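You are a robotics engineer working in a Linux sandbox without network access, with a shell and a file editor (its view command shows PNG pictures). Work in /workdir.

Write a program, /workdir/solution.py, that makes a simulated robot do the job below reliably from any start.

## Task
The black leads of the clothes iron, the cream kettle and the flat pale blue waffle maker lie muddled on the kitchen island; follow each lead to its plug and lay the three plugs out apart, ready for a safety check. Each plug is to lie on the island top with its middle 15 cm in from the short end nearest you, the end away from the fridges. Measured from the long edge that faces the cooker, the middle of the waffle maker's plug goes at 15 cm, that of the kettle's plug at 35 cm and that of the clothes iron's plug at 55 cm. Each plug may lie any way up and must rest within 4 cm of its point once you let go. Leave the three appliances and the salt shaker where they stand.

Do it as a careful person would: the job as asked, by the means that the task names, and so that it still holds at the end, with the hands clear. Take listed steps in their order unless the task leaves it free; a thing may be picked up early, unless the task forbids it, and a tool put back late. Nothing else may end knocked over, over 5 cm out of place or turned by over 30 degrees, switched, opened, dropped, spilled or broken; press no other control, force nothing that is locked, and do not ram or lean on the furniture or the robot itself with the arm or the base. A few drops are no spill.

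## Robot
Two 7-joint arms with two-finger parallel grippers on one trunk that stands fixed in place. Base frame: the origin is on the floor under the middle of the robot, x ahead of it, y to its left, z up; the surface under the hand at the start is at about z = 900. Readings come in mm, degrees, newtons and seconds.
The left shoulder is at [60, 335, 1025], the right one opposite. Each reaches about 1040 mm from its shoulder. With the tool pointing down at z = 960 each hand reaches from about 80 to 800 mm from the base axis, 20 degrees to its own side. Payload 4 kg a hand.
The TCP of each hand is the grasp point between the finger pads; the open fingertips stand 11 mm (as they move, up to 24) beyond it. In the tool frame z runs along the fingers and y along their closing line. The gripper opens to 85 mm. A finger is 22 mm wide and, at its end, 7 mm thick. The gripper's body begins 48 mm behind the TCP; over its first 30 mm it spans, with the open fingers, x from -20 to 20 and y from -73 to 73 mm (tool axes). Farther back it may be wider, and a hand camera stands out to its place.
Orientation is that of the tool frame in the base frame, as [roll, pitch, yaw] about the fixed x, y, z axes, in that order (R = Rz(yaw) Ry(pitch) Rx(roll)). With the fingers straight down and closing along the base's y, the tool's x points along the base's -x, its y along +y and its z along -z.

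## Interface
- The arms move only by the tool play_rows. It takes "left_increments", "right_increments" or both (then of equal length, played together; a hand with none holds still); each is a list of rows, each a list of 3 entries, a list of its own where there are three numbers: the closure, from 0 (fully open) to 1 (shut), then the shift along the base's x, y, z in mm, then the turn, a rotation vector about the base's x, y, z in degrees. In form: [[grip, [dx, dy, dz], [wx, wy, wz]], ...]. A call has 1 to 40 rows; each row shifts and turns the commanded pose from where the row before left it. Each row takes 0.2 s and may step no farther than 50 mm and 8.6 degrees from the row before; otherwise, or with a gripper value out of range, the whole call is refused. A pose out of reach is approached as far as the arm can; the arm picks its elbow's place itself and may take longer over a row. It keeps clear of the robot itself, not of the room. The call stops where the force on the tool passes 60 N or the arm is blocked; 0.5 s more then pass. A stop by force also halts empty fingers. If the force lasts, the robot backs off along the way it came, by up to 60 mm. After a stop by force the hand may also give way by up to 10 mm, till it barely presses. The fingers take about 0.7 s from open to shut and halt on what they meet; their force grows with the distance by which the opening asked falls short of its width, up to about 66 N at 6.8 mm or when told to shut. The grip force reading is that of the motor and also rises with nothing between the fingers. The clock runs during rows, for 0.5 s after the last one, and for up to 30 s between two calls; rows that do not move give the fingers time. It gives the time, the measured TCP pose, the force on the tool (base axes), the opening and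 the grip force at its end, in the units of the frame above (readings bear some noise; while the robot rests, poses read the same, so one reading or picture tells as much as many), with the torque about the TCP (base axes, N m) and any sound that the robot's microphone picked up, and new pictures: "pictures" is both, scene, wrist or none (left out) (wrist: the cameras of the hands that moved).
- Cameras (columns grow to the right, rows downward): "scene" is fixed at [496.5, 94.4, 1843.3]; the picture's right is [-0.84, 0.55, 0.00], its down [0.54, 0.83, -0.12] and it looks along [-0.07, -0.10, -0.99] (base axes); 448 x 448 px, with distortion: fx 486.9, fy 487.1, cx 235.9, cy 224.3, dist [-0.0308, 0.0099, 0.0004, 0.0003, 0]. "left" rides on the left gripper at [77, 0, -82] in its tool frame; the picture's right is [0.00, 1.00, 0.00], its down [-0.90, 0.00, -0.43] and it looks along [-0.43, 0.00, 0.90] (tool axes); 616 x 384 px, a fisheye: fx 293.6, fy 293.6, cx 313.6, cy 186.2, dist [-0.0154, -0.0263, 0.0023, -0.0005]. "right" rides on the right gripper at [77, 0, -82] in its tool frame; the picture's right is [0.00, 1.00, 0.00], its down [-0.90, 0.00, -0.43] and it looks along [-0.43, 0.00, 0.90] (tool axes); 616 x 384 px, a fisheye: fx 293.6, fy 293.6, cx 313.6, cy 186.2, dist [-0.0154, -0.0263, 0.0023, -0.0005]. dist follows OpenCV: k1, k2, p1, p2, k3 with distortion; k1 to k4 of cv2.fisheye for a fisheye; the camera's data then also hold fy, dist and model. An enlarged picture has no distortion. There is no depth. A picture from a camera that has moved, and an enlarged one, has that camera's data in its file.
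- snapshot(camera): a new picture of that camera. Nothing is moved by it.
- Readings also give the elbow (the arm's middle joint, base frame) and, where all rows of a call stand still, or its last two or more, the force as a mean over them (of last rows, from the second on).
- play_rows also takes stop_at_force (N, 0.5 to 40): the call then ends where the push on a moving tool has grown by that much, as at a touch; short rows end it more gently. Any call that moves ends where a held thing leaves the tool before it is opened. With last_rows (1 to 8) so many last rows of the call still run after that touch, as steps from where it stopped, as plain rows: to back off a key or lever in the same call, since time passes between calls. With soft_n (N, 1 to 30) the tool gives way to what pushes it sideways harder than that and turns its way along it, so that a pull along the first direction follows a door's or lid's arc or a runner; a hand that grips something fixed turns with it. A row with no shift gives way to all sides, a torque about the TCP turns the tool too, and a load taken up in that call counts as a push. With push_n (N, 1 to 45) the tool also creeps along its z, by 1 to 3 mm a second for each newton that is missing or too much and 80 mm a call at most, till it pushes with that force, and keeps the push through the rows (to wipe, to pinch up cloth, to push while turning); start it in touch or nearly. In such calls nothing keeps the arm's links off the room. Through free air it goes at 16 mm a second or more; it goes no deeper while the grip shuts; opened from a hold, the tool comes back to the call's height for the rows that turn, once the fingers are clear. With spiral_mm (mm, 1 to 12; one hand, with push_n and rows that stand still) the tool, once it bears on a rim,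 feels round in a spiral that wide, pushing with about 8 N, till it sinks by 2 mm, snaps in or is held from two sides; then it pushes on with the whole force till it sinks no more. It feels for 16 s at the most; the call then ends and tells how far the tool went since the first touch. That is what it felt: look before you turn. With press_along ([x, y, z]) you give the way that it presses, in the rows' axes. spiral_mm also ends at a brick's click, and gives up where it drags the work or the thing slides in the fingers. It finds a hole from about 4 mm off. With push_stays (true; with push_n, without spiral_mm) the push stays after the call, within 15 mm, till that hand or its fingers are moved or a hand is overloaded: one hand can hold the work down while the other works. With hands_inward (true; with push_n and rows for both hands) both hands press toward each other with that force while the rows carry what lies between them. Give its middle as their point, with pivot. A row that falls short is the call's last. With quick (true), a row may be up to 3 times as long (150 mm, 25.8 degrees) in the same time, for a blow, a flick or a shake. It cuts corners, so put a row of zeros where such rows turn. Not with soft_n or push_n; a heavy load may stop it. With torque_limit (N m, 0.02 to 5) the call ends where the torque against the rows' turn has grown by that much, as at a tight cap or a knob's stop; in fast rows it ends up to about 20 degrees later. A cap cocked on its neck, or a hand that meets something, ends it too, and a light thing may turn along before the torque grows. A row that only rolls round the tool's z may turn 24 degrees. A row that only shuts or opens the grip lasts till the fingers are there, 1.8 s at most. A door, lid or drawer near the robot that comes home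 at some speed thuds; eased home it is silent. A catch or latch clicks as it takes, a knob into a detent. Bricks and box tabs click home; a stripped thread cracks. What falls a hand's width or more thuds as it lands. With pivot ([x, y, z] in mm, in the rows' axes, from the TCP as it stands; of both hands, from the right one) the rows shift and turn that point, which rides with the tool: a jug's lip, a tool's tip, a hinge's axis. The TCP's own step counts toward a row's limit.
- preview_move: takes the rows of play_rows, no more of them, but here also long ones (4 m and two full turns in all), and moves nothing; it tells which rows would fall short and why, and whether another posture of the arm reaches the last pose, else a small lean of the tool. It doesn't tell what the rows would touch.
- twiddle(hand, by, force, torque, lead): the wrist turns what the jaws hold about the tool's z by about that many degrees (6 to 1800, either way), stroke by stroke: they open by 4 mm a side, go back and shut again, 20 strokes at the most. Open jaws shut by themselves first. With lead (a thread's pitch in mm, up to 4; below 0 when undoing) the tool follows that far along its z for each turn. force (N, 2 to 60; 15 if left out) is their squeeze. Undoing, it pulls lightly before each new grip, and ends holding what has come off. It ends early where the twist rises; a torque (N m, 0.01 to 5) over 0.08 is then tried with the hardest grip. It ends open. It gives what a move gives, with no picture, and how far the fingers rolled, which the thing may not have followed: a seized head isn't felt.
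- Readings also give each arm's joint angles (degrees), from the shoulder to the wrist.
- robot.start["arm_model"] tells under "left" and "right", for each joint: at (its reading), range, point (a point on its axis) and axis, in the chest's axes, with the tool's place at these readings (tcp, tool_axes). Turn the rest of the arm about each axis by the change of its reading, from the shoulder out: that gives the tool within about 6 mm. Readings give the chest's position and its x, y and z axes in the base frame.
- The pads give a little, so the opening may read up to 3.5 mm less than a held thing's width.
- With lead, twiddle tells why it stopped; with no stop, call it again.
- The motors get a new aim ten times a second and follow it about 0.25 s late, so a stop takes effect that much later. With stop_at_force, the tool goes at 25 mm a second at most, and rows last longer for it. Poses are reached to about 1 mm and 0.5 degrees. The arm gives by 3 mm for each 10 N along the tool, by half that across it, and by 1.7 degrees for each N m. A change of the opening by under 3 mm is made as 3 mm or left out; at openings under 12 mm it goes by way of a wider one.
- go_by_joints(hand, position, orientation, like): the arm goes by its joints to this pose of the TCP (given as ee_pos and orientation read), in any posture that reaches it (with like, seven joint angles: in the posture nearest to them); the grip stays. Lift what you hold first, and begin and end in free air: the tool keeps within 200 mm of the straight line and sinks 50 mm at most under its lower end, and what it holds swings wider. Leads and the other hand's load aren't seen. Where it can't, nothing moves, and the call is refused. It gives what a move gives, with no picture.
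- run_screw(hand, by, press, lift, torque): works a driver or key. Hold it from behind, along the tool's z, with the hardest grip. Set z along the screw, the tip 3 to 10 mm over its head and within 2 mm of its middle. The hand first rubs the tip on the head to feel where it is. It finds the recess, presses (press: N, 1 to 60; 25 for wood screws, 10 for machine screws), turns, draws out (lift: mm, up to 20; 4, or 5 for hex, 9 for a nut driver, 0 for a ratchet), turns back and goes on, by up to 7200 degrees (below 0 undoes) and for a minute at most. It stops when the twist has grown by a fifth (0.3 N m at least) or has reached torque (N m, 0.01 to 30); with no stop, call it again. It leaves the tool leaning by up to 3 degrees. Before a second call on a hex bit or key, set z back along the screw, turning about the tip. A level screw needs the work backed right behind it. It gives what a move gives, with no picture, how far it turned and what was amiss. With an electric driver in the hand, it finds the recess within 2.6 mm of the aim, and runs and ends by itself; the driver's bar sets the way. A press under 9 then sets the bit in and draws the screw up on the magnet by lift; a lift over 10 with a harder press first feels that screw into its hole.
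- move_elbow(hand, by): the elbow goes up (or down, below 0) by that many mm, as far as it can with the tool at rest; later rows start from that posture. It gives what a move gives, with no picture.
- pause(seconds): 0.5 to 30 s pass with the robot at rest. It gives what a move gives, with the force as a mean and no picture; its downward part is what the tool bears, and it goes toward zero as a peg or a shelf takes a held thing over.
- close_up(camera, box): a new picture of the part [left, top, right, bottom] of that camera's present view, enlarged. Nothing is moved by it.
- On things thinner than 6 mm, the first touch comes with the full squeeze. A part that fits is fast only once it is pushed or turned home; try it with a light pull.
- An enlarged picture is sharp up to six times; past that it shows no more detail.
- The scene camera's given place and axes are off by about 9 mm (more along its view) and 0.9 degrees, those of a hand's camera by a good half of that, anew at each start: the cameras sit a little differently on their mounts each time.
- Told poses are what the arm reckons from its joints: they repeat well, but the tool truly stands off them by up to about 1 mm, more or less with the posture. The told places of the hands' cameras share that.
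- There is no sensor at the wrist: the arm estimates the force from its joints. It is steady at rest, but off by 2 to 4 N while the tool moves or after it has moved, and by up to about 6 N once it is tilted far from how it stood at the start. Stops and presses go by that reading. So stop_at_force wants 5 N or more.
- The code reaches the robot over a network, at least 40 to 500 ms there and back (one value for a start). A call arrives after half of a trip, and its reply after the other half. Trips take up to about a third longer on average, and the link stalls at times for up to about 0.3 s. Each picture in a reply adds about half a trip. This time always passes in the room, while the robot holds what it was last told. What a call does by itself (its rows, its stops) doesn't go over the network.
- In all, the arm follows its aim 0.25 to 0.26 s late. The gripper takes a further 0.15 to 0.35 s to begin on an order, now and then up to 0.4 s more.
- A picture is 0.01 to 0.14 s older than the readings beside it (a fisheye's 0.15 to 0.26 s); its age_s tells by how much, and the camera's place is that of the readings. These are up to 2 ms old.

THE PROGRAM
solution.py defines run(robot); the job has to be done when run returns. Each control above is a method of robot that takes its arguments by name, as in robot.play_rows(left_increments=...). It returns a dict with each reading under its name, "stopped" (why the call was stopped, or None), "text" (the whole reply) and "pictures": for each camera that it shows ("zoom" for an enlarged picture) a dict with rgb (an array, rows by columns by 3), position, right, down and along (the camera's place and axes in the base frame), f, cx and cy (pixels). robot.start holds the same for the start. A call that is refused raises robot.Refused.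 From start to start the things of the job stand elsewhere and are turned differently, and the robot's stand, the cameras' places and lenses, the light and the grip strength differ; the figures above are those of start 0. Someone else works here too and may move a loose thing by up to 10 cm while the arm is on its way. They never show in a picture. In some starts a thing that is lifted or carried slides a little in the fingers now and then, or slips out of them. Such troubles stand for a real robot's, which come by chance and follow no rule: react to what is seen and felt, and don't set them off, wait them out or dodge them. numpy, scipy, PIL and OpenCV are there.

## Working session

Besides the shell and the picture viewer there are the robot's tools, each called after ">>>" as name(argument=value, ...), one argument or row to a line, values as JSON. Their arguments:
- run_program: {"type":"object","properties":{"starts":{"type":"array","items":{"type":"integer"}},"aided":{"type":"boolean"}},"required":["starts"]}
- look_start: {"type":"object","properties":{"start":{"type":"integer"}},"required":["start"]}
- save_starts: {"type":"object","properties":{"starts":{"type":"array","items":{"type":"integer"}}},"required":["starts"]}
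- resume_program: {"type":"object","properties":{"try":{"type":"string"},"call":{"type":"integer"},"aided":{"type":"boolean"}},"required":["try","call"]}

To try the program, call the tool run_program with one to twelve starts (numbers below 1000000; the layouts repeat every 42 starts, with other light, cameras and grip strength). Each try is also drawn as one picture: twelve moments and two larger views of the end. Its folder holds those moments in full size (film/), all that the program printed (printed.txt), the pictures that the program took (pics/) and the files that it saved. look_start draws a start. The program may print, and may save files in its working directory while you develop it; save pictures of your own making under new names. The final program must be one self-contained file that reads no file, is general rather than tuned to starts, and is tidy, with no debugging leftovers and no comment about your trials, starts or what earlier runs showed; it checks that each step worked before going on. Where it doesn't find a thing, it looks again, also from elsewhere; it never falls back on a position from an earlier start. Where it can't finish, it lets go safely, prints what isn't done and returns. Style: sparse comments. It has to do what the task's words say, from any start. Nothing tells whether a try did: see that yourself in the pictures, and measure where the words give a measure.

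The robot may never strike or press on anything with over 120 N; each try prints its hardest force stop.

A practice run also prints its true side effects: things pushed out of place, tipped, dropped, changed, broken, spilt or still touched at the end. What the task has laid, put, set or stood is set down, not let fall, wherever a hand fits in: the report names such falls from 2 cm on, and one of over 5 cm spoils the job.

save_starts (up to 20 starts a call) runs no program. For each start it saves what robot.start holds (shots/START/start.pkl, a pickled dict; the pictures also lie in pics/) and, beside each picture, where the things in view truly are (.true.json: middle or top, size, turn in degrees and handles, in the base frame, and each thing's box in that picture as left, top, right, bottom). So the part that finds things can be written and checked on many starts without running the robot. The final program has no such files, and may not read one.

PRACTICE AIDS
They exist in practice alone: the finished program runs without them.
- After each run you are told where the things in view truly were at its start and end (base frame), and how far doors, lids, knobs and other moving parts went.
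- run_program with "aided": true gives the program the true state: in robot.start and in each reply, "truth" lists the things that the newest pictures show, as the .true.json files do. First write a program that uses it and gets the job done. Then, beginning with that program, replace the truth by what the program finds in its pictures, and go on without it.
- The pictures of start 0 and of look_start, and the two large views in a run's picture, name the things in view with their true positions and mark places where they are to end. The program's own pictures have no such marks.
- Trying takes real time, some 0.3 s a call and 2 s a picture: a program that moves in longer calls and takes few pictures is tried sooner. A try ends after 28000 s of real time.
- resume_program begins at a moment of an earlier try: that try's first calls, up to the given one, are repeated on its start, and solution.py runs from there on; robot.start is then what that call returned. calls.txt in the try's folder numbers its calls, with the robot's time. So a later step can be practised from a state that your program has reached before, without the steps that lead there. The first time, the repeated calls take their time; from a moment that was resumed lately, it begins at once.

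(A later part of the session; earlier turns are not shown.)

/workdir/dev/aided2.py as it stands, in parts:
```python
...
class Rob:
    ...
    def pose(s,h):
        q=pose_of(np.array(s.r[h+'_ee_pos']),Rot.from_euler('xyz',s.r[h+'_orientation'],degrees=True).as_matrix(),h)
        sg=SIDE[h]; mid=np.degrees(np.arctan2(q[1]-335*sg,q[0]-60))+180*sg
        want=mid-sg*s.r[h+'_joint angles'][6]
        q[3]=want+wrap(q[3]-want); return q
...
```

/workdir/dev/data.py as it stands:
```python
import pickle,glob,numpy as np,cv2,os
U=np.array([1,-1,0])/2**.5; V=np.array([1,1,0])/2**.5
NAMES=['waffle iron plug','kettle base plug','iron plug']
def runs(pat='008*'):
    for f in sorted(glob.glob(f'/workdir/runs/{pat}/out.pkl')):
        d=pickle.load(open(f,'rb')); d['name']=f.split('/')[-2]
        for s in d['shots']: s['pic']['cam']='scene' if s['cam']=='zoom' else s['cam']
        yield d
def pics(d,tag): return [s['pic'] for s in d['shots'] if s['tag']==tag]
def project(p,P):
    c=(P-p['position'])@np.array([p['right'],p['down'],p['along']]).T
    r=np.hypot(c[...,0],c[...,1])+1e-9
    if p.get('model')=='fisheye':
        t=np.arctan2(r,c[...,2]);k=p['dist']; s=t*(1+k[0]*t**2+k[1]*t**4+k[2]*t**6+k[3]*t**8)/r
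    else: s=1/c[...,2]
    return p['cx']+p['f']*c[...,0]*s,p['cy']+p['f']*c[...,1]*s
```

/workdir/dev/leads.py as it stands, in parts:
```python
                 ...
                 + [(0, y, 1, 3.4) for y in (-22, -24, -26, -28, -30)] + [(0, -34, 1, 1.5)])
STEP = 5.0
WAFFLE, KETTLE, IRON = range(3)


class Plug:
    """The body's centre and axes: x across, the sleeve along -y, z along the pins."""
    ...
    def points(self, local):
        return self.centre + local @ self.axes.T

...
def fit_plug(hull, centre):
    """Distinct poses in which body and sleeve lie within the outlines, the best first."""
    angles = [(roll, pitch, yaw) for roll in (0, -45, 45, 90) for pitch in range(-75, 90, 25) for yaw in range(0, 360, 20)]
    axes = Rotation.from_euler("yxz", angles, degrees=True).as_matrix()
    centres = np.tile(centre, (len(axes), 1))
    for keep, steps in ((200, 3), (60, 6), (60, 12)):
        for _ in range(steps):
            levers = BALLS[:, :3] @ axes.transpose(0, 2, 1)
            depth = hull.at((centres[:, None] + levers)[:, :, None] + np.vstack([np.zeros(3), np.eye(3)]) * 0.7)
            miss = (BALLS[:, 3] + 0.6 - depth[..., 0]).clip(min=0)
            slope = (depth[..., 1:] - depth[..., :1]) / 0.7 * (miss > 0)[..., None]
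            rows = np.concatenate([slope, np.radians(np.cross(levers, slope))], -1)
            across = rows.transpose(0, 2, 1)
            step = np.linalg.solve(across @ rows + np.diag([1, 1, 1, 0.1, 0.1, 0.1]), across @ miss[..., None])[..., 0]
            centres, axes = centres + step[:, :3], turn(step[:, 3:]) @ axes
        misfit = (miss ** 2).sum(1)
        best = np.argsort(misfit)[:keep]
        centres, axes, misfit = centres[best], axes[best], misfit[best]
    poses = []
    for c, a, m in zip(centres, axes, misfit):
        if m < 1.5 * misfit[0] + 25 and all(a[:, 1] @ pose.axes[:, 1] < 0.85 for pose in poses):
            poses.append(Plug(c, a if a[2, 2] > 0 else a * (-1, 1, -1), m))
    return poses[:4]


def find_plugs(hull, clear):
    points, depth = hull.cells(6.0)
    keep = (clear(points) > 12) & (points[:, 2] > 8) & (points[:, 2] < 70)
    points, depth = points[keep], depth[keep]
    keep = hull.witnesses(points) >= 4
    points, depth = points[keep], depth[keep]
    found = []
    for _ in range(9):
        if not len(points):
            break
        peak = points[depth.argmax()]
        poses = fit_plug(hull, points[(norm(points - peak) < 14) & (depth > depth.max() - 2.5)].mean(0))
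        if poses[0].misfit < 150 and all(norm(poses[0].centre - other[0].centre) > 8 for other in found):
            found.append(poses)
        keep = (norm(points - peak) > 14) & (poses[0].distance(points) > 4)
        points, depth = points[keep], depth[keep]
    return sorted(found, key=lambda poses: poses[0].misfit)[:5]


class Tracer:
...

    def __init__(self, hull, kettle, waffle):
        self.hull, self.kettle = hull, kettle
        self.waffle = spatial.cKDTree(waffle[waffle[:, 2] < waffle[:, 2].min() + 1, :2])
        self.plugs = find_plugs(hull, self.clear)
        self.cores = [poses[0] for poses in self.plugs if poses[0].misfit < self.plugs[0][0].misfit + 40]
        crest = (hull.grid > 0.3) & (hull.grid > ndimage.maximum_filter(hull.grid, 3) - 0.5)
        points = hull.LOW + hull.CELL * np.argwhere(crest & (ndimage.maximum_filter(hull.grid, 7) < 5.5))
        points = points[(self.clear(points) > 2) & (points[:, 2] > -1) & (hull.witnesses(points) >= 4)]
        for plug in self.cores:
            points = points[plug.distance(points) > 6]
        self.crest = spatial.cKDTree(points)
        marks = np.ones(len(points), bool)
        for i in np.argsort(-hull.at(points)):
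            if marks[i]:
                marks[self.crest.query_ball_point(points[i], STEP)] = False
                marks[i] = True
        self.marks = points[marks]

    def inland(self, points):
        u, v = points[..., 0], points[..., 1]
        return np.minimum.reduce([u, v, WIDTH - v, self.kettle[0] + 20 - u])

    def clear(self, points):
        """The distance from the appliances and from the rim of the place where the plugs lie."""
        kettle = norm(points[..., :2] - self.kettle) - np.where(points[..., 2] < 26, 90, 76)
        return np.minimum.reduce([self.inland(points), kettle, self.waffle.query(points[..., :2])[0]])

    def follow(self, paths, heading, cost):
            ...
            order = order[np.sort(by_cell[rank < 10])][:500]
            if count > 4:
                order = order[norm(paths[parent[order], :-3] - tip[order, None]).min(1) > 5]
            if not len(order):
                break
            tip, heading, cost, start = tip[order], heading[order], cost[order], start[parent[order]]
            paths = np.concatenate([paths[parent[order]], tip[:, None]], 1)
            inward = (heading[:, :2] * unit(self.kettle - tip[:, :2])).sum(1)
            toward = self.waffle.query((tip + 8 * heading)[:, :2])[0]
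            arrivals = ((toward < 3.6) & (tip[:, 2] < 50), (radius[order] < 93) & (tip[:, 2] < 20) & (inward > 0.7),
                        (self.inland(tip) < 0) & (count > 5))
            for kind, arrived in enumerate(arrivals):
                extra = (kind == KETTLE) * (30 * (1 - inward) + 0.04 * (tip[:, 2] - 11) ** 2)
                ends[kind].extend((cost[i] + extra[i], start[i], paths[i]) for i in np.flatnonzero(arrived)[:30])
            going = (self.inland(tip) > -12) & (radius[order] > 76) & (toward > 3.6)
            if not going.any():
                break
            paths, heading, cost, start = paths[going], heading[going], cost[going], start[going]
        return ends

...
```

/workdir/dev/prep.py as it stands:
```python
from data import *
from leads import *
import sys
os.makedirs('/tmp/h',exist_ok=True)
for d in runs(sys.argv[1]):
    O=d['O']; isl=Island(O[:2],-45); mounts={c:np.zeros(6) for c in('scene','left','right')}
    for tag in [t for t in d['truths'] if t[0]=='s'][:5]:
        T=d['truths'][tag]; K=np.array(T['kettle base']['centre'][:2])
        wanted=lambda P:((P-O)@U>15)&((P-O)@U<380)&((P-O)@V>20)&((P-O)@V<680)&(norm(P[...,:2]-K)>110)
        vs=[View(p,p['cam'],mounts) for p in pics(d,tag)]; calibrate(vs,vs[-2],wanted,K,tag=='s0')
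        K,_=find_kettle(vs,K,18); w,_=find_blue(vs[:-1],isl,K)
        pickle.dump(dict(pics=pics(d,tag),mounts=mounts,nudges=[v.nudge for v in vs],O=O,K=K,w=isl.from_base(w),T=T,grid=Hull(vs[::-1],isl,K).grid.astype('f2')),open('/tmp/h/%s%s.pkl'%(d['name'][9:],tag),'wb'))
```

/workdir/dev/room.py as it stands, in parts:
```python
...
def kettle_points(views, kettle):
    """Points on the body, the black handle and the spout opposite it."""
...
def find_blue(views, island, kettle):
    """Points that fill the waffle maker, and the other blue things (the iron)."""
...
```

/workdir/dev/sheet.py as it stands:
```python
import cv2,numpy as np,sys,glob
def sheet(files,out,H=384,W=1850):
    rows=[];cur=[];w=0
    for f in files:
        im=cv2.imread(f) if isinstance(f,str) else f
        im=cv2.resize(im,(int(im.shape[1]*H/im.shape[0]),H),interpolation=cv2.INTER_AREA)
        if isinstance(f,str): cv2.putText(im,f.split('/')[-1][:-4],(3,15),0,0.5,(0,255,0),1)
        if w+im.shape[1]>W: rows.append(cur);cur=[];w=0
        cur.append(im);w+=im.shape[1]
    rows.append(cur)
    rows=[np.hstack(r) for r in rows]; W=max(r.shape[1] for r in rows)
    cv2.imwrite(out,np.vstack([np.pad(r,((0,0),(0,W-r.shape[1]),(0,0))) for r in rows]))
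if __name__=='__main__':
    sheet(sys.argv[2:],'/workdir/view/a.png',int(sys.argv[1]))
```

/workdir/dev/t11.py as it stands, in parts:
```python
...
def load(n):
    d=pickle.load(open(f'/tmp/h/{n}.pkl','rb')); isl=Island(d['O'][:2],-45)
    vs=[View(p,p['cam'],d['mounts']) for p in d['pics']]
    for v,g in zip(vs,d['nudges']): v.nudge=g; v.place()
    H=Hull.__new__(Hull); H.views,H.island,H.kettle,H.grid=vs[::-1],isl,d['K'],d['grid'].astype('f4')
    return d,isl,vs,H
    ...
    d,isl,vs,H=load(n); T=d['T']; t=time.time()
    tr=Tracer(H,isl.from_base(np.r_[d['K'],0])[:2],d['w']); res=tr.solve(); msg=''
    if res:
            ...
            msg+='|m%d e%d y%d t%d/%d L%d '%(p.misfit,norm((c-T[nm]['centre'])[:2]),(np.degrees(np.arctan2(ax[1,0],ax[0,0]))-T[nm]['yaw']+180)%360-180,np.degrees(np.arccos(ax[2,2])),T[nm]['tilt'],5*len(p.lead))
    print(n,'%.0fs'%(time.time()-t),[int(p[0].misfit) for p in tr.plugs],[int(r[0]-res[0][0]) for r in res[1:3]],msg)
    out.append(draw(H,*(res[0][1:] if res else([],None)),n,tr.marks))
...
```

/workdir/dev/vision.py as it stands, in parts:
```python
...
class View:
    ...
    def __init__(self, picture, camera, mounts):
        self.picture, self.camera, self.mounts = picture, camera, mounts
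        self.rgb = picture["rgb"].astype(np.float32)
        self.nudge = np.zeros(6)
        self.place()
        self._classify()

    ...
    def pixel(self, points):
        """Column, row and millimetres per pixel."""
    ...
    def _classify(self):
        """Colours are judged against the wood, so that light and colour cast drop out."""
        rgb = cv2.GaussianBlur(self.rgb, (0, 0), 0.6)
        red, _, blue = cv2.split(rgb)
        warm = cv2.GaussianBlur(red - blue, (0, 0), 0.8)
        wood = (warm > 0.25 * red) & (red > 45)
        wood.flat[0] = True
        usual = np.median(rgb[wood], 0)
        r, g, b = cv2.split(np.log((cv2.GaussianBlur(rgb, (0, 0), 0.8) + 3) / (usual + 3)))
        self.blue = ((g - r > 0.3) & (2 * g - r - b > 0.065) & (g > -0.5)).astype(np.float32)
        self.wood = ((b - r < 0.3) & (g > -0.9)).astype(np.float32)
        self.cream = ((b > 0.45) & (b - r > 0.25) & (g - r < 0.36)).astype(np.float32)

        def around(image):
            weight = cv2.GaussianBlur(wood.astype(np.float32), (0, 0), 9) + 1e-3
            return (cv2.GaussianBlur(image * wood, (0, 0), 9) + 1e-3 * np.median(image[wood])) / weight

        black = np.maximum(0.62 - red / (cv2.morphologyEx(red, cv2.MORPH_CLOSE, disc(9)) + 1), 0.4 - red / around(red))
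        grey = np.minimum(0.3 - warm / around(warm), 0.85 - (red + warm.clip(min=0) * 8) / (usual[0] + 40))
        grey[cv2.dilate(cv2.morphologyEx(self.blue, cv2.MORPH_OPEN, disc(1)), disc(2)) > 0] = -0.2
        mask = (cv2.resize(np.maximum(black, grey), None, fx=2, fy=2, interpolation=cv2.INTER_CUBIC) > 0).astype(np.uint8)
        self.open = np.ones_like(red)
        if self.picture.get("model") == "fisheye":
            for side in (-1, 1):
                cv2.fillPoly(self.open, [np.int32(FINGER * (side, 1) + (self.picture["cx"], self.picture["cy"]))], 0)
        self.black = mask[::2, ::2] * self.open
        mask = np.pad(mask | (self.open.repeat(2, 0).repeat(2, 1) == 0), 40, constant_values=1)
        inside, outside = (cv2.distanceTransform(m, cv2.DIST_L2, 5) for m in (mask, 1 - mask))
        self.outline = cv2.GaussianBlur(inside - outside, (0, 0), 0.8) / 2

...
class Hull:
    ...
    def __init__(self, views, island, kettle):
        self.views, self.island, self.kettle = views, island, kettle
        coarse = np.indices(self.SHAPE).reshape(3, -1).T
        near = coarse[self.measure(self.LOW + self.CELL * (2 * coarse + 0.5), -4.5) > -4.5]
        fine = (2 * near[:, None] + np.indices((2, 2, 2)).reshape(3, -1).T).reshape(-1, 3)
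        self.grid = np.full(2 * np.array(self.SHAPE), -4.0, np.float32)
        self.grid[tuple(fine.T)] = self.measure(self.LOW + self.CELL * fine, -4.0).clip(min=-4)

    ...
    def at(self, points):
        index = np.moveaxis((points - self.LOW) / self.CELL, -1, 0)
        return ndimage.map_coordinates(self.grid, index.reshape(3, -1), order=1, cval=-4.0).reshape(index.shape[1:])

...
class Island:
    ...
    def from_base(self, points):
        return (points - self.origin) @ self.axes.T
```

View /workdir/view/a.png

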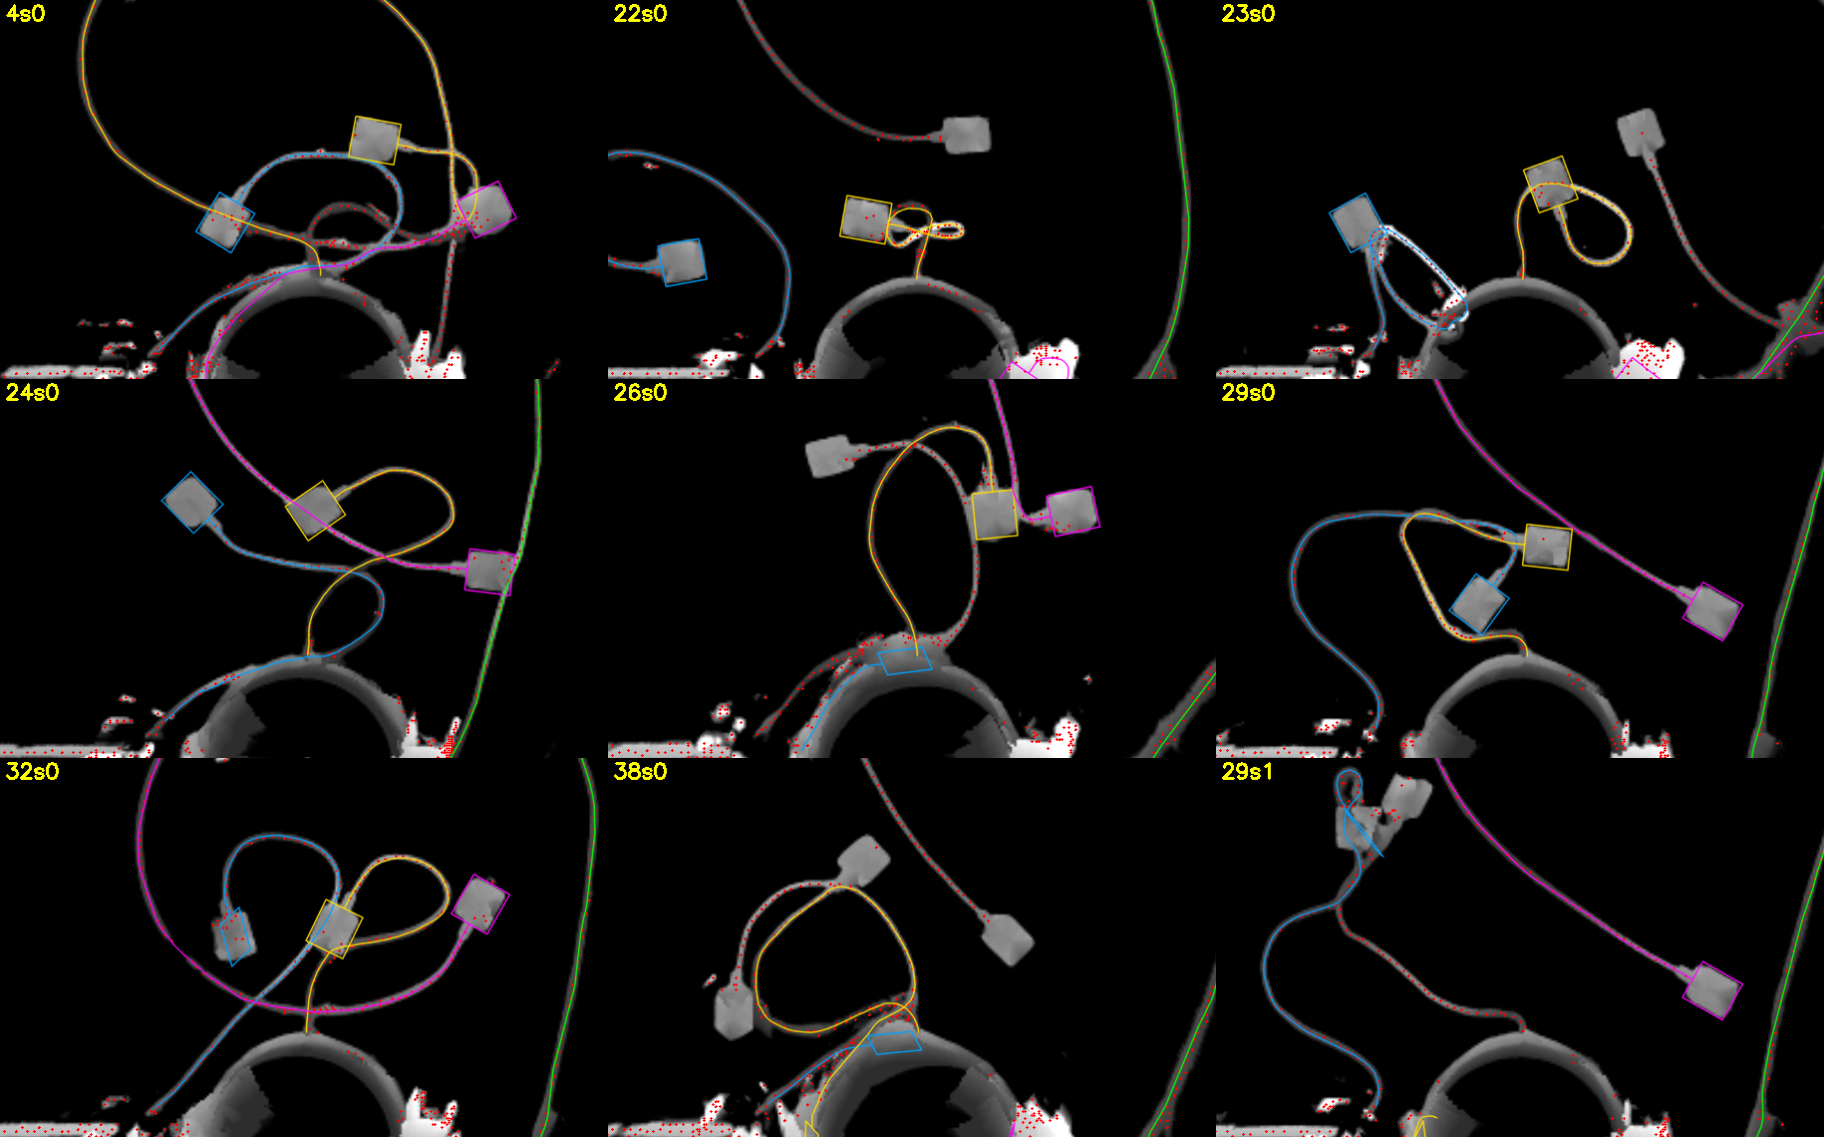

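```bash
cd /workdir/dev; cat > t12.py <<'E'
from t11 import *
out=[]
for n in sys.argv[1:]:
    d,isl,vs,H=load(n[:-1]); c=np.array(d['T'][NAMES['wki'.index(n[-1])]]['centre'])+[0,0,8]
    for v in vs:
        x,y,s=v.pixel(c); r=50/s; M=np.array([[r/100,0,x-r],[0,r/100,y-r]])
        im=cv2.warpAffine((255*(v.rgb[:,:,::-1]/255.)**.7).astype('u1'),M,(200,200),flags=cv2.WARP_INVERSE_MAP|cv2.INTER_CUBIC)
        o=cv2.warpAffine(v.outline,2*M+[[0,0,40.5],[0,0,40.5]],(200,200),flags=cv2.WARP_INVERSE_MAP|cv2.INTER_CUBIC)
        cv2.drawContours(im,cv2.findContours((o>0).astype('u1'),cv2.RETR_LIST,1)[0],-1,(0,255,0),1); out.append(im)
sheet(out,'/workdir/view/a.png',200)
E
python t12.py 32s0w 29s1w 29s1k 24s0w
```

```text
(no output)
```

View /workdir/view/a.png

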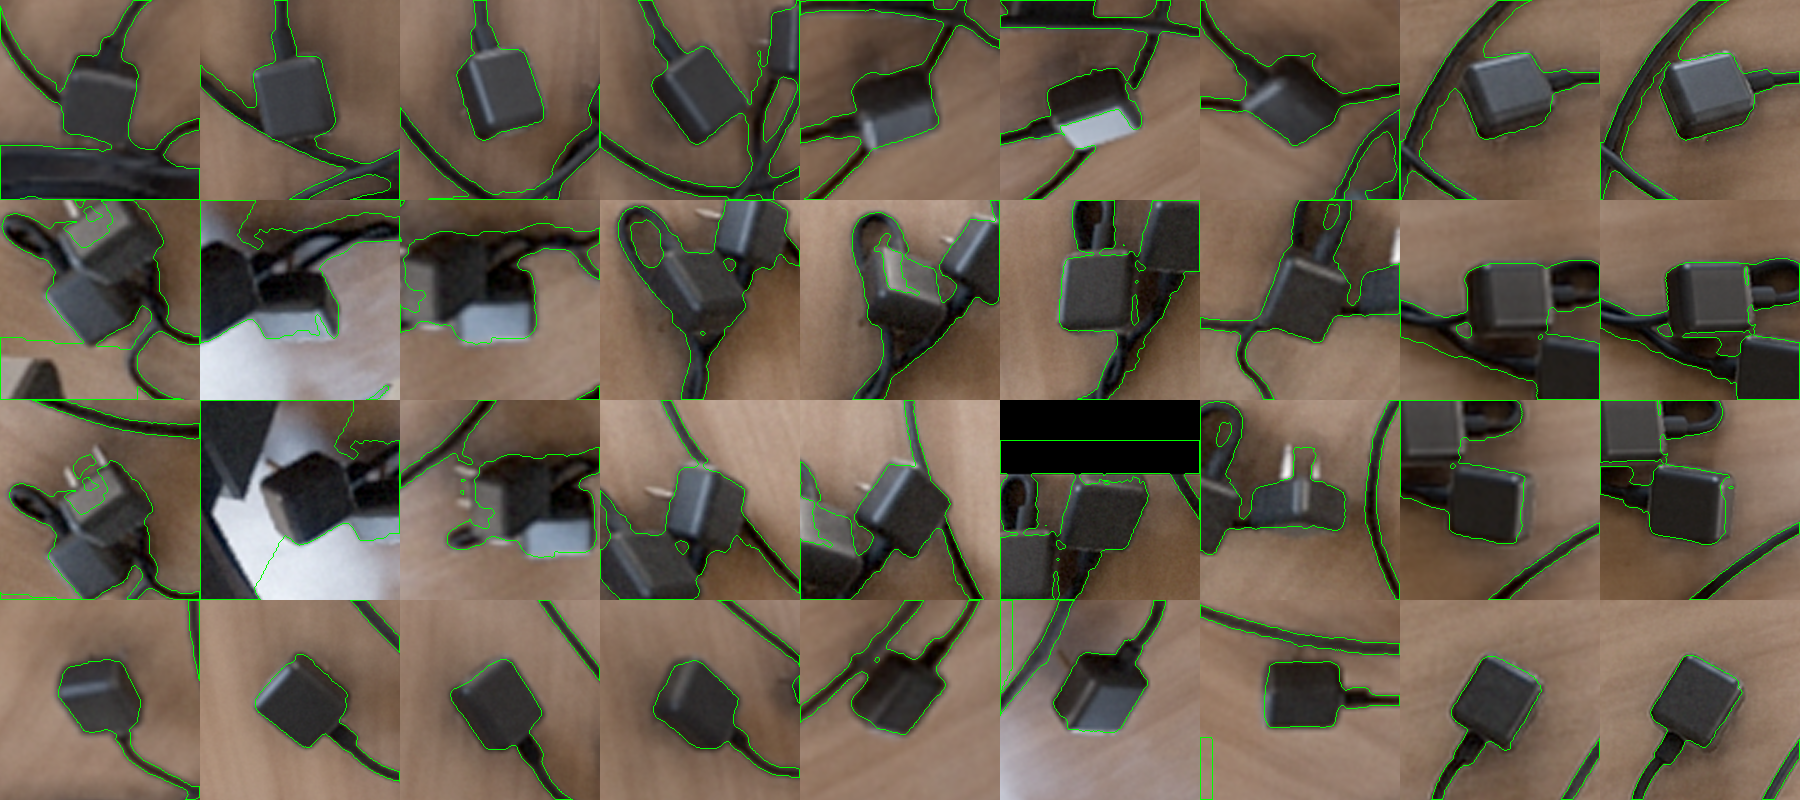

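```bash
cd /workdir/dev; python - <<'E'
s=open('vision.py').read()
s=s.replace("""        grey[cv2.dilate(""","""        grey = np.maximum(grey, (b - r - 0.66) * (g > -0.5))
        grey[cv2.dilate(""")
open('vision.py','w').write(s)
s=open('leads.py').read()
s=s.replace("STEP = 5.0","""BESIDE = np.array([(24 * x, y, z) for x in (-1, 1) for y in (-12, 12) for z in (0, 8)] + [(x, 26, 4) for x in (-12, 0, 12)]
                  + [(16 * x, -28, 4) for x in (-1, 1)] + [(14 * x, y, 22) for x in (-1, 1) for y in (-15, 15)])
STEP = 5.0""")
old=s[s.index("    poses = []\n"):s.index("def find_plugs")]
s=s.replace(old,'''    axes[axes[:, 2, 2] < 0] *= (-1, 1, -1)
    blur = (hull.at(centres[:, None] + BESIDE @ axes.transpose(0, 2, 1)) / 4 + 0.5).clip(0, 1).mean(1)
    misfit += 300 * blur ** 2
    poses = []
    for i in np.argsort(misfit):
        if misfit[i] < 1.3 * misfit.min() + 25 and all(axes[i, :, 1] @ pose.axes[:, 1] < 0.85 for pose in poses):
            poses.append(Plug(centres[i], axes[i], misfit[i]))
    return poses[:4]


''')
s=s.replace("if poses[0].misfit < 150 and all(","if poses[0].misfit < 130 and clear(poses[0].centre) > 10 and all(")
s=s.replace("    for _ in range(9):","    for _ in range(12):")
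s=s.replace("def __init__(self, hull, kettle, waffle):\n        self.hull, self.kettle = hull, kettle\n","def __init__(self, hull, kettle, waffle, solid):\n        self.hull, self.kettle, self.solid = hull, kettle, spatial.cKDTree(solid)\n")
s=s.replace("return np.minimum.reduce([self.inland(points), kettle, self.waffle.query(points[..., :2])[0]])","""solid = self.solid.query(points, distance_upper_bound=40)[0] - 20 * (points[..., 0] > self.kettle[0] - 45)
        return np.minimum.reduce([self.inland(points), kettle, solid])""")
s=s.replace("toward = self.waffle.query((tip + 8 * heading)[:, :2])[0]","toward = self.waffle.query((tip + 8 * heading)[:, :2], distance_upper_bound=4)[0]")
open('leads.py','w').write(s)
s=open('t11.py').read()
s=s.replace("d['w']); res","d['w'],d['solid']); res")
open('t11.py','w').write(s)
s=open('prep.py').read()
s=s.replace("w,_=find_blue(vs[:-1],isl,K)","w,o=find_blue(vs[:-1],isl,K); solid=isl.from_base(np.vstack([w,o,kettle_points(vs[:-1],K)]))").replace("T=T,","T=T,solid=solid,")
s=s.replace("for d in runs(sys.argv[1]):","for d in list(runs(sys.argv[1]))[int(sys.argv[2])::2]:")
open('prep.py','w').write(s)
E
export OMP_NUM_THREADS=1 OPENBLAS_NUM_THREADS=1; time (python prep.py '008*' 0 & python prep.py '008*' 1; wait); python t11.py 4s0 22s0 23s0 24s0 26s0 29s0 32s0 38s0 29s1
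```

```text
4s0 9s [2, 6, 11] [3, 93] |m2 e229 y145 t2/2 L290 |m11 e2 y3 t4/1 L845 |m6 e226 y-146 t2/4 L450 
22s0 7s [7, 9, 22] [] |m9 e5 y2 t26/21 L425 |m7 e0 y0 t7/1 L320 |m22 e4 y0 t26/25 L325 
23s0 10s [3, 4, 5] [33] |m4 e4 y-1 t8/8 L95 |m3 e3 y1 t5/6 L320 |m5 e2 y1 t1/1 L750 
24s0 9s [5, 6, 19] [5, 99] |m19 e2 y-1 t2/1 L420 |m6 e2 y-1 t10/7 L320 |m5 e3 y-3 t5/2 L400 
26s0 9s [3, 6, 14] [71, 73] |m14 e0 y-1 t2/1 L430 |m3 e0 y-3 t12/2 L325 |m6 e0 y-2 t7/0 L245 
29s0 8s [3, 6, 18] [5, 145] |m6 e1 y0 t5/5 L435 |m18 e2 y0 t6/9 L320 |m3 e0 y0 t2/3 L390 
32s0 8s [4, 5, 6] [20, 35] |m4 e4 y0 t22/25 L430 |m5 e1 y-1 t7/1 L325 |m6 e1 y0 t6/7 L605 
38s0 6s [9, 12, 14] [15] |m14 e0 y0 t3/0 L430 |m9 e1 y0 t2/0 L320 |m12 e1 y1 t9/11 L275 
29s1 7s [5, 22, 36] [5, 136] |m36 e53 y174 t42/29 L355 |m27 e54 y99 t86/30 L380 |m5 e0 y0 t2/3 L390 
real	1m20.693s
user	2m21.698s
sys	0m11.002s
```

View /workdir/view/a.png

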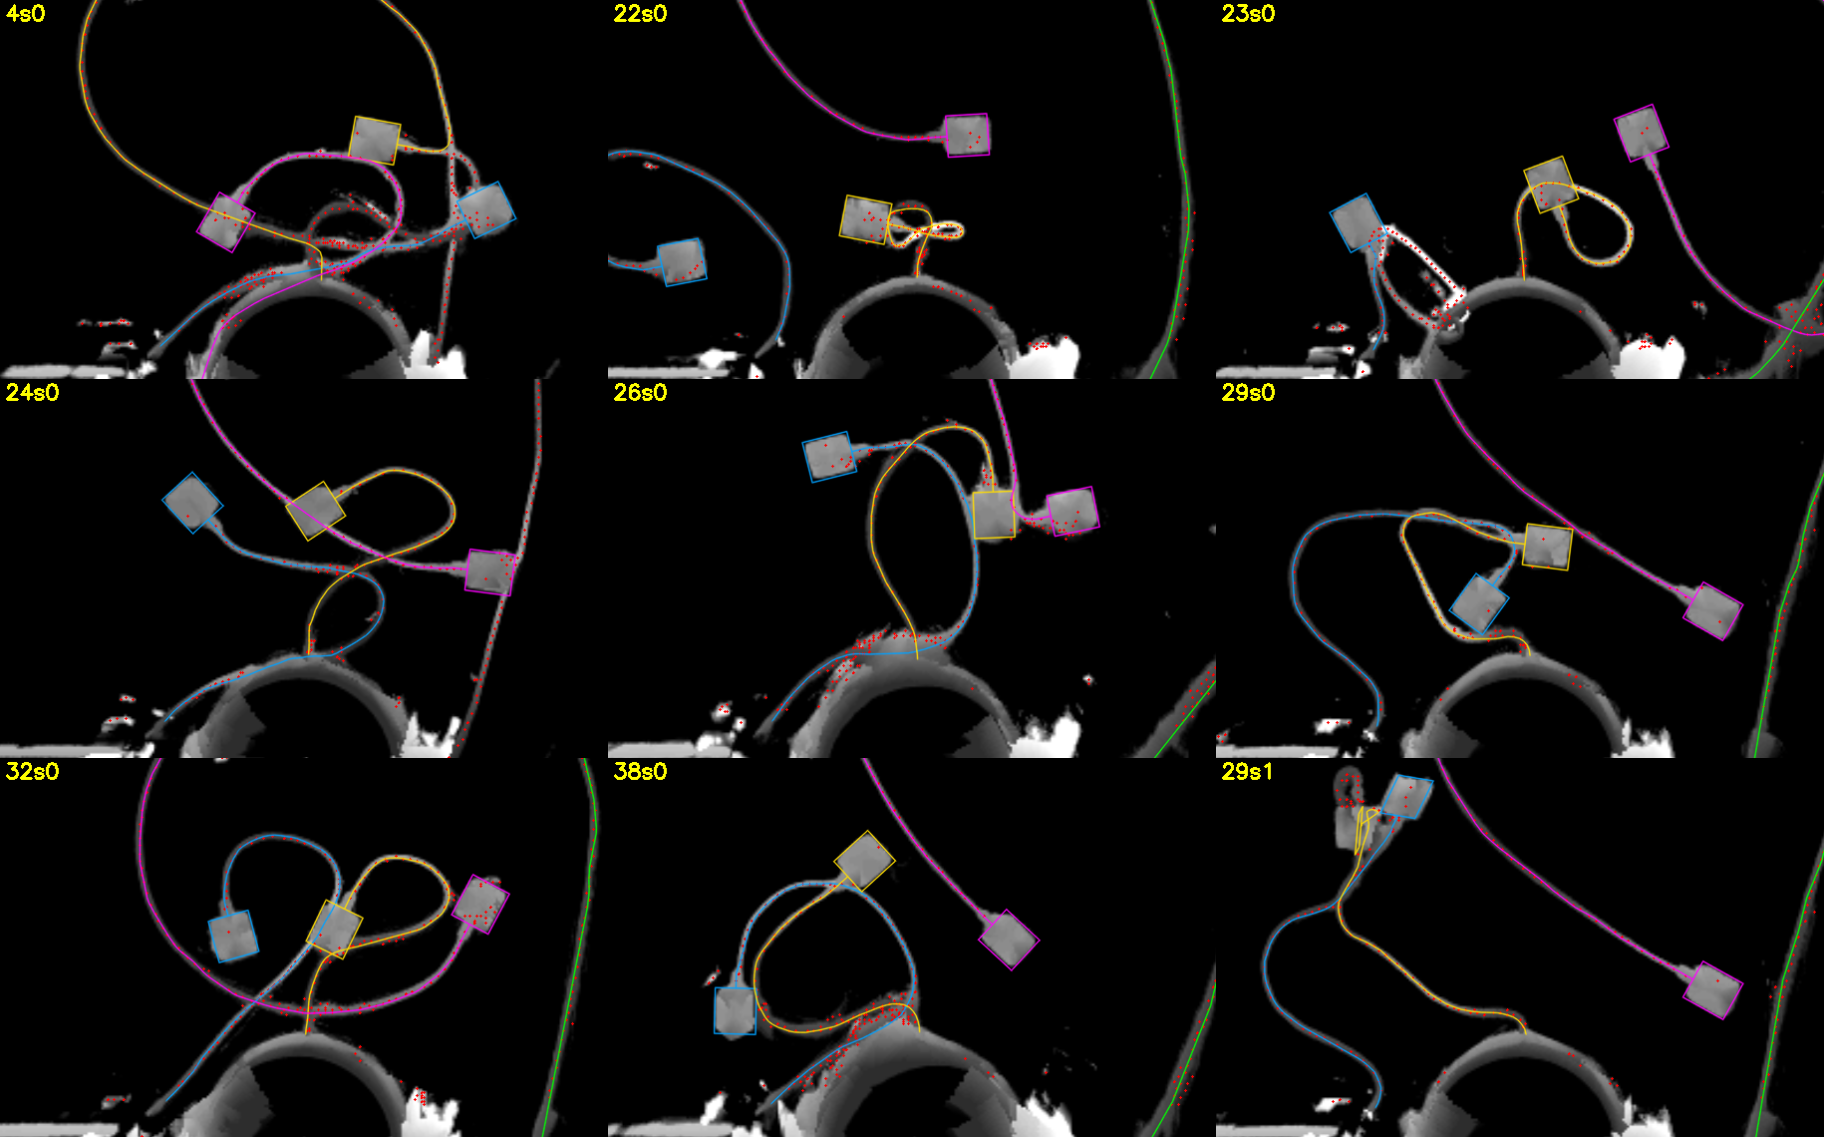

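```bash
cd /workdir/dev; python - <<'E'
s=open('leads.py').read()
s=s.replace("WAFFLE, KETTLE, IRON = range(3)","WAFFLE, KETTLE, IRON = range(3)\nLENGTHS = (430.0, 320.0)")
old=s[s.index("            for kind, arrived in enumerate(arrivals):"):s.index("            going = ")]
s=s.replace(old,'''            odd = [10 * np.log1p(((STEP * (count + 2) - length) / 20) ** 2) for length in LENGTHS]
            extras = (odd[WAFFLE], odd[KETTLE] + 30 * (1 - inward) + 0.04 * (tip[:, 2] - 11) ** 2, 25.0 * (radius[order] < 105))
            for kind, (arrived, total) in enumerate(zip(arrivals, [cost + extra for extra in extras])):
                ends[kind].extend((total[i], start[i], paths[i]) for i in np.flatnonzero(arrived)[:30])
''')
s+='''

def crossings(first, second):
    """Where two leads cross, seen from above: the steps along each, and how much higher the first lies."""
    def cross(a, b):
        return a[..., 0] * b[..., 1] - a[..., 1] * b[..., 0]

    a, b, offset = np.diff(first, axis=0)[:, None], np.diff(second, axis=0)[None], second[None, :-1] - first[:-1, None]
    s, t = cross(offset, b) / (cross(a, b) + 1e-9), cross(offset, a) / (cross(a, b) + 1e-9)
    i, j = np.nonzero((s > 0) & (s < 1) & (t > 0) & (t < 1))
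    return [(k, m, s[k, m] * a[k, 0, 2] - t[k, m] * b[0, m, 2] - offset[k, m, 2]) for k, m in zip(i, j)]
'''
open('leads.py','w').write(s)
s=open('t11.py').read()
s=s.replace("    print(n,","""        for a,b in ((0,0),(1,1),(0,1),(0,2),(1,2)):
            x=[int(round(c[2])) for c in crossings(res[0][1][a].lead,res[0][1][b].lead) if a!=b or c[0]<c[1]-2]
            if x: msg+=' %s%s'%('WKI'[a]+'WKI'[b],x)
    print(n,""")
open('t11.py','w').write(s)
E
export OMP_NUM_THREADS=1 OPENBLAS_NUM_THREADS=1; python t11.py 4s0 4s1 23s0 23s1 29s1 29s3 29s4 38s1 38s4
```

```text
4s0 8s [2, 6, 11] [16, 53] |m6 e2 y0 t2/2 L430 |m11 e2 y3 t4/1 L845 |m2 e1 y0 t2/4 L330  KK[2, 2, -1, -1, -2, -2, -2, -3, -3, -3, -4, -4, -4, -5, -5, -1, -1, -2, -2, -2, -3, -3, -3, -4, -4, -4, -5] WK[13] WI[3, -4, 1, 3] KI[-17]
4s1 7s [5, 8, 18] [42, 75] |m8 e3 y-2 t16/17 L430 |m18 e1 y1 t2/1 L320 |m5 e1 y-1 t2/4 L330  KI[-30, -4]
23s0 9s [3, 4, 5] [9] |m4 e4 y-1 t8/8 L175 |m3 e3 y1 t5/6 L320 |m5 e2 y1 t1/1 L750 
23s1 9s [4, 5, 6] [118, 155] |m5 e6 y0 t30/27 L425 |m4 e4 y1 t5/6 L320 |m6 e3 y1 t1/1 L750  WW[-52]
29s1 7s [5, 22, 36] [42, 191] |m27 e2 y-91 t86/29 L425 |m36 e6 y5 t42/30 L315 |m5 e0 y0 t2/3 L390  WW[50] KK[-7] WK[1, -6]
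29s3 6s [10, 23, 51] [32] |m10 e3 y-1 t53/35 L405 |m23 e3 y1 t17/15 L320 |m51 e10 y-2 t85/90 L185  WK[9, -3]
29s4 3s [36, 45, 119] [] 
38s1 7s [7, 10, 20] [64, 161] |m20 e7 y0 t42/43 L430 |m7 e1 y-1 t2/2 L320 |m10 e1 y0 t10/11 L275  WK[3]
38s4 6s [6, 17, 19] [23] |m19 e7 y3 t45/43 L430 |m6 e1 y-1 t0/1 L320 |m17 e2 y1 t7/11 L190  WK[12]
```

View /workdir/view/a.png

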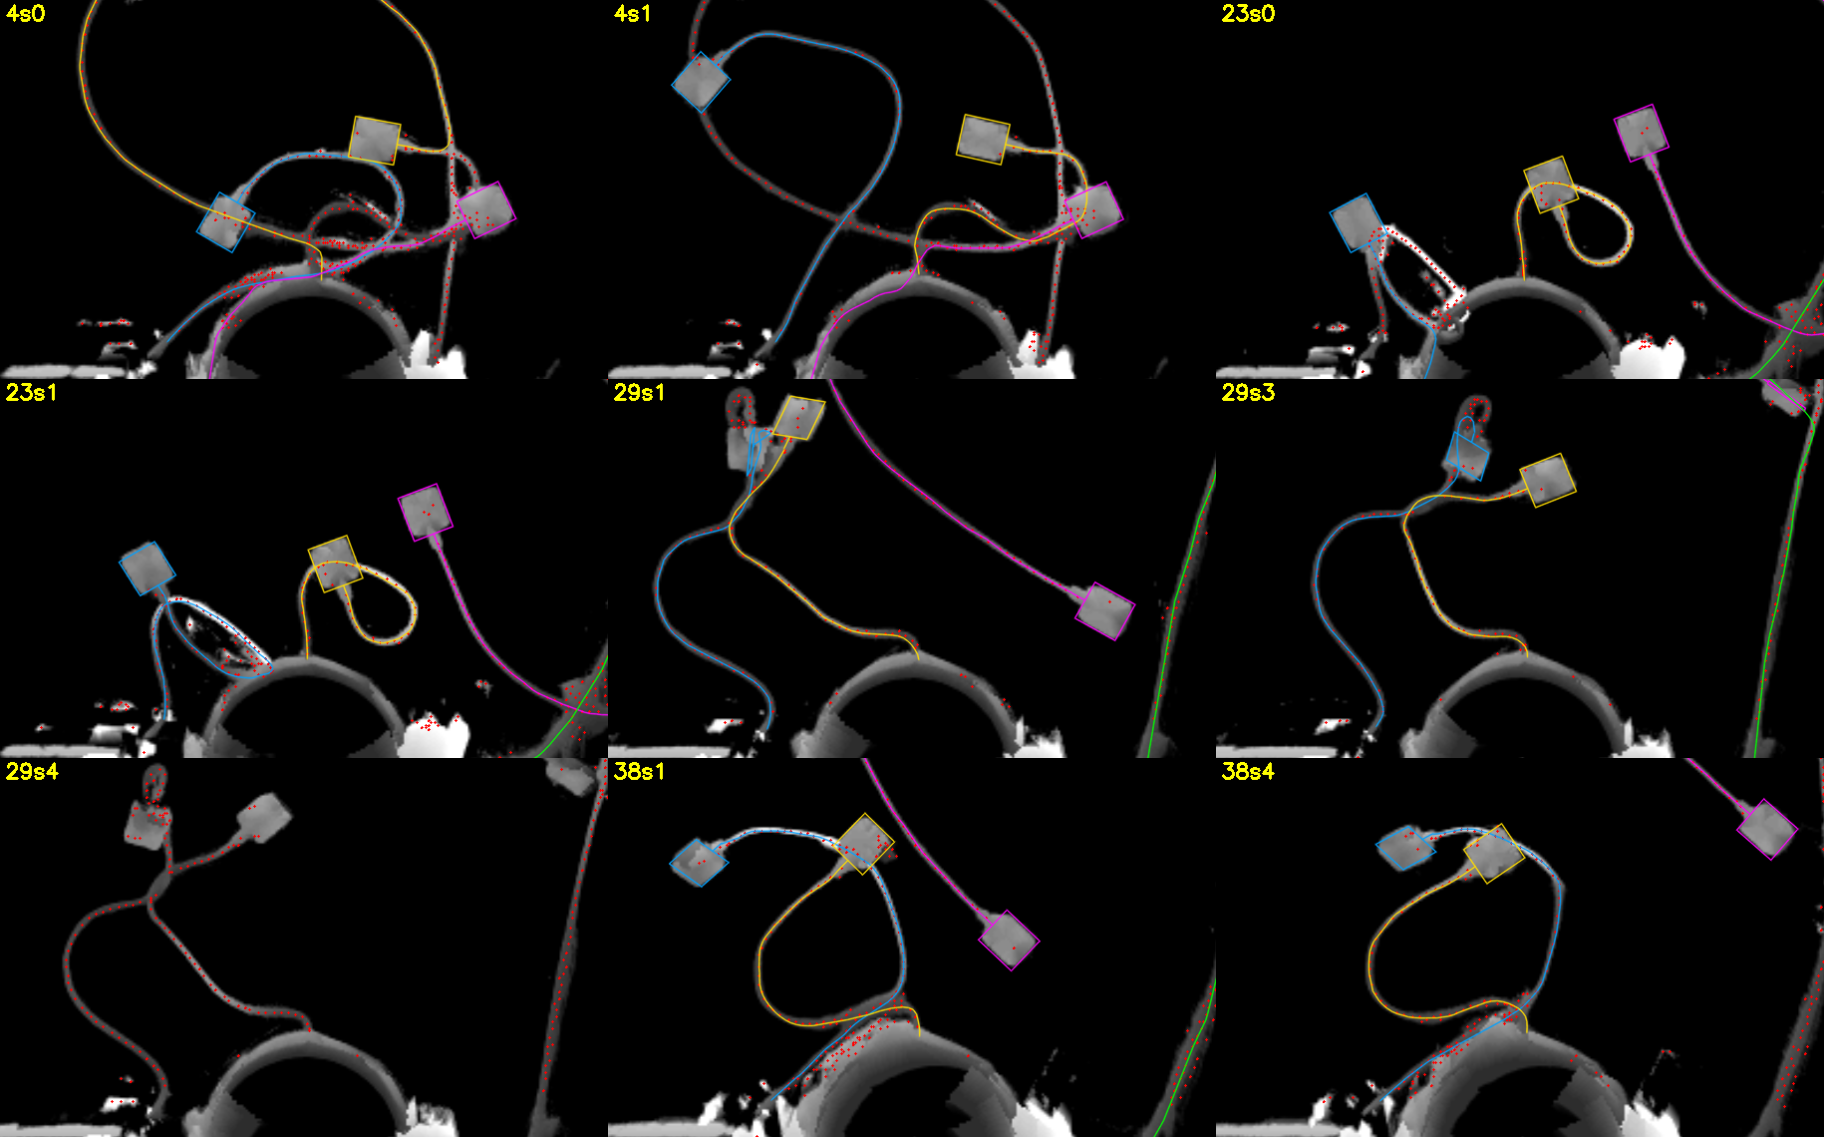

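```bash
cd /workdir/dev; python - <<'E'
s=open('vision.py').read()
s=s.replace("""        grey = np.maximum(grey, (b - r - 0.66) * (g > -0.5))
""","""        grey = np.maximum.reduce([grey, (b - r - 0.66) * (g > -0.5), np.minimum(g - r - around(g - r) - 0.15, around(g) - g + 0.1)])
""")
open('vision.py','w').write(s)
E
python t12.py 29s4w 29s4k 29s4i 38s4w
```

```text
(no output)
```

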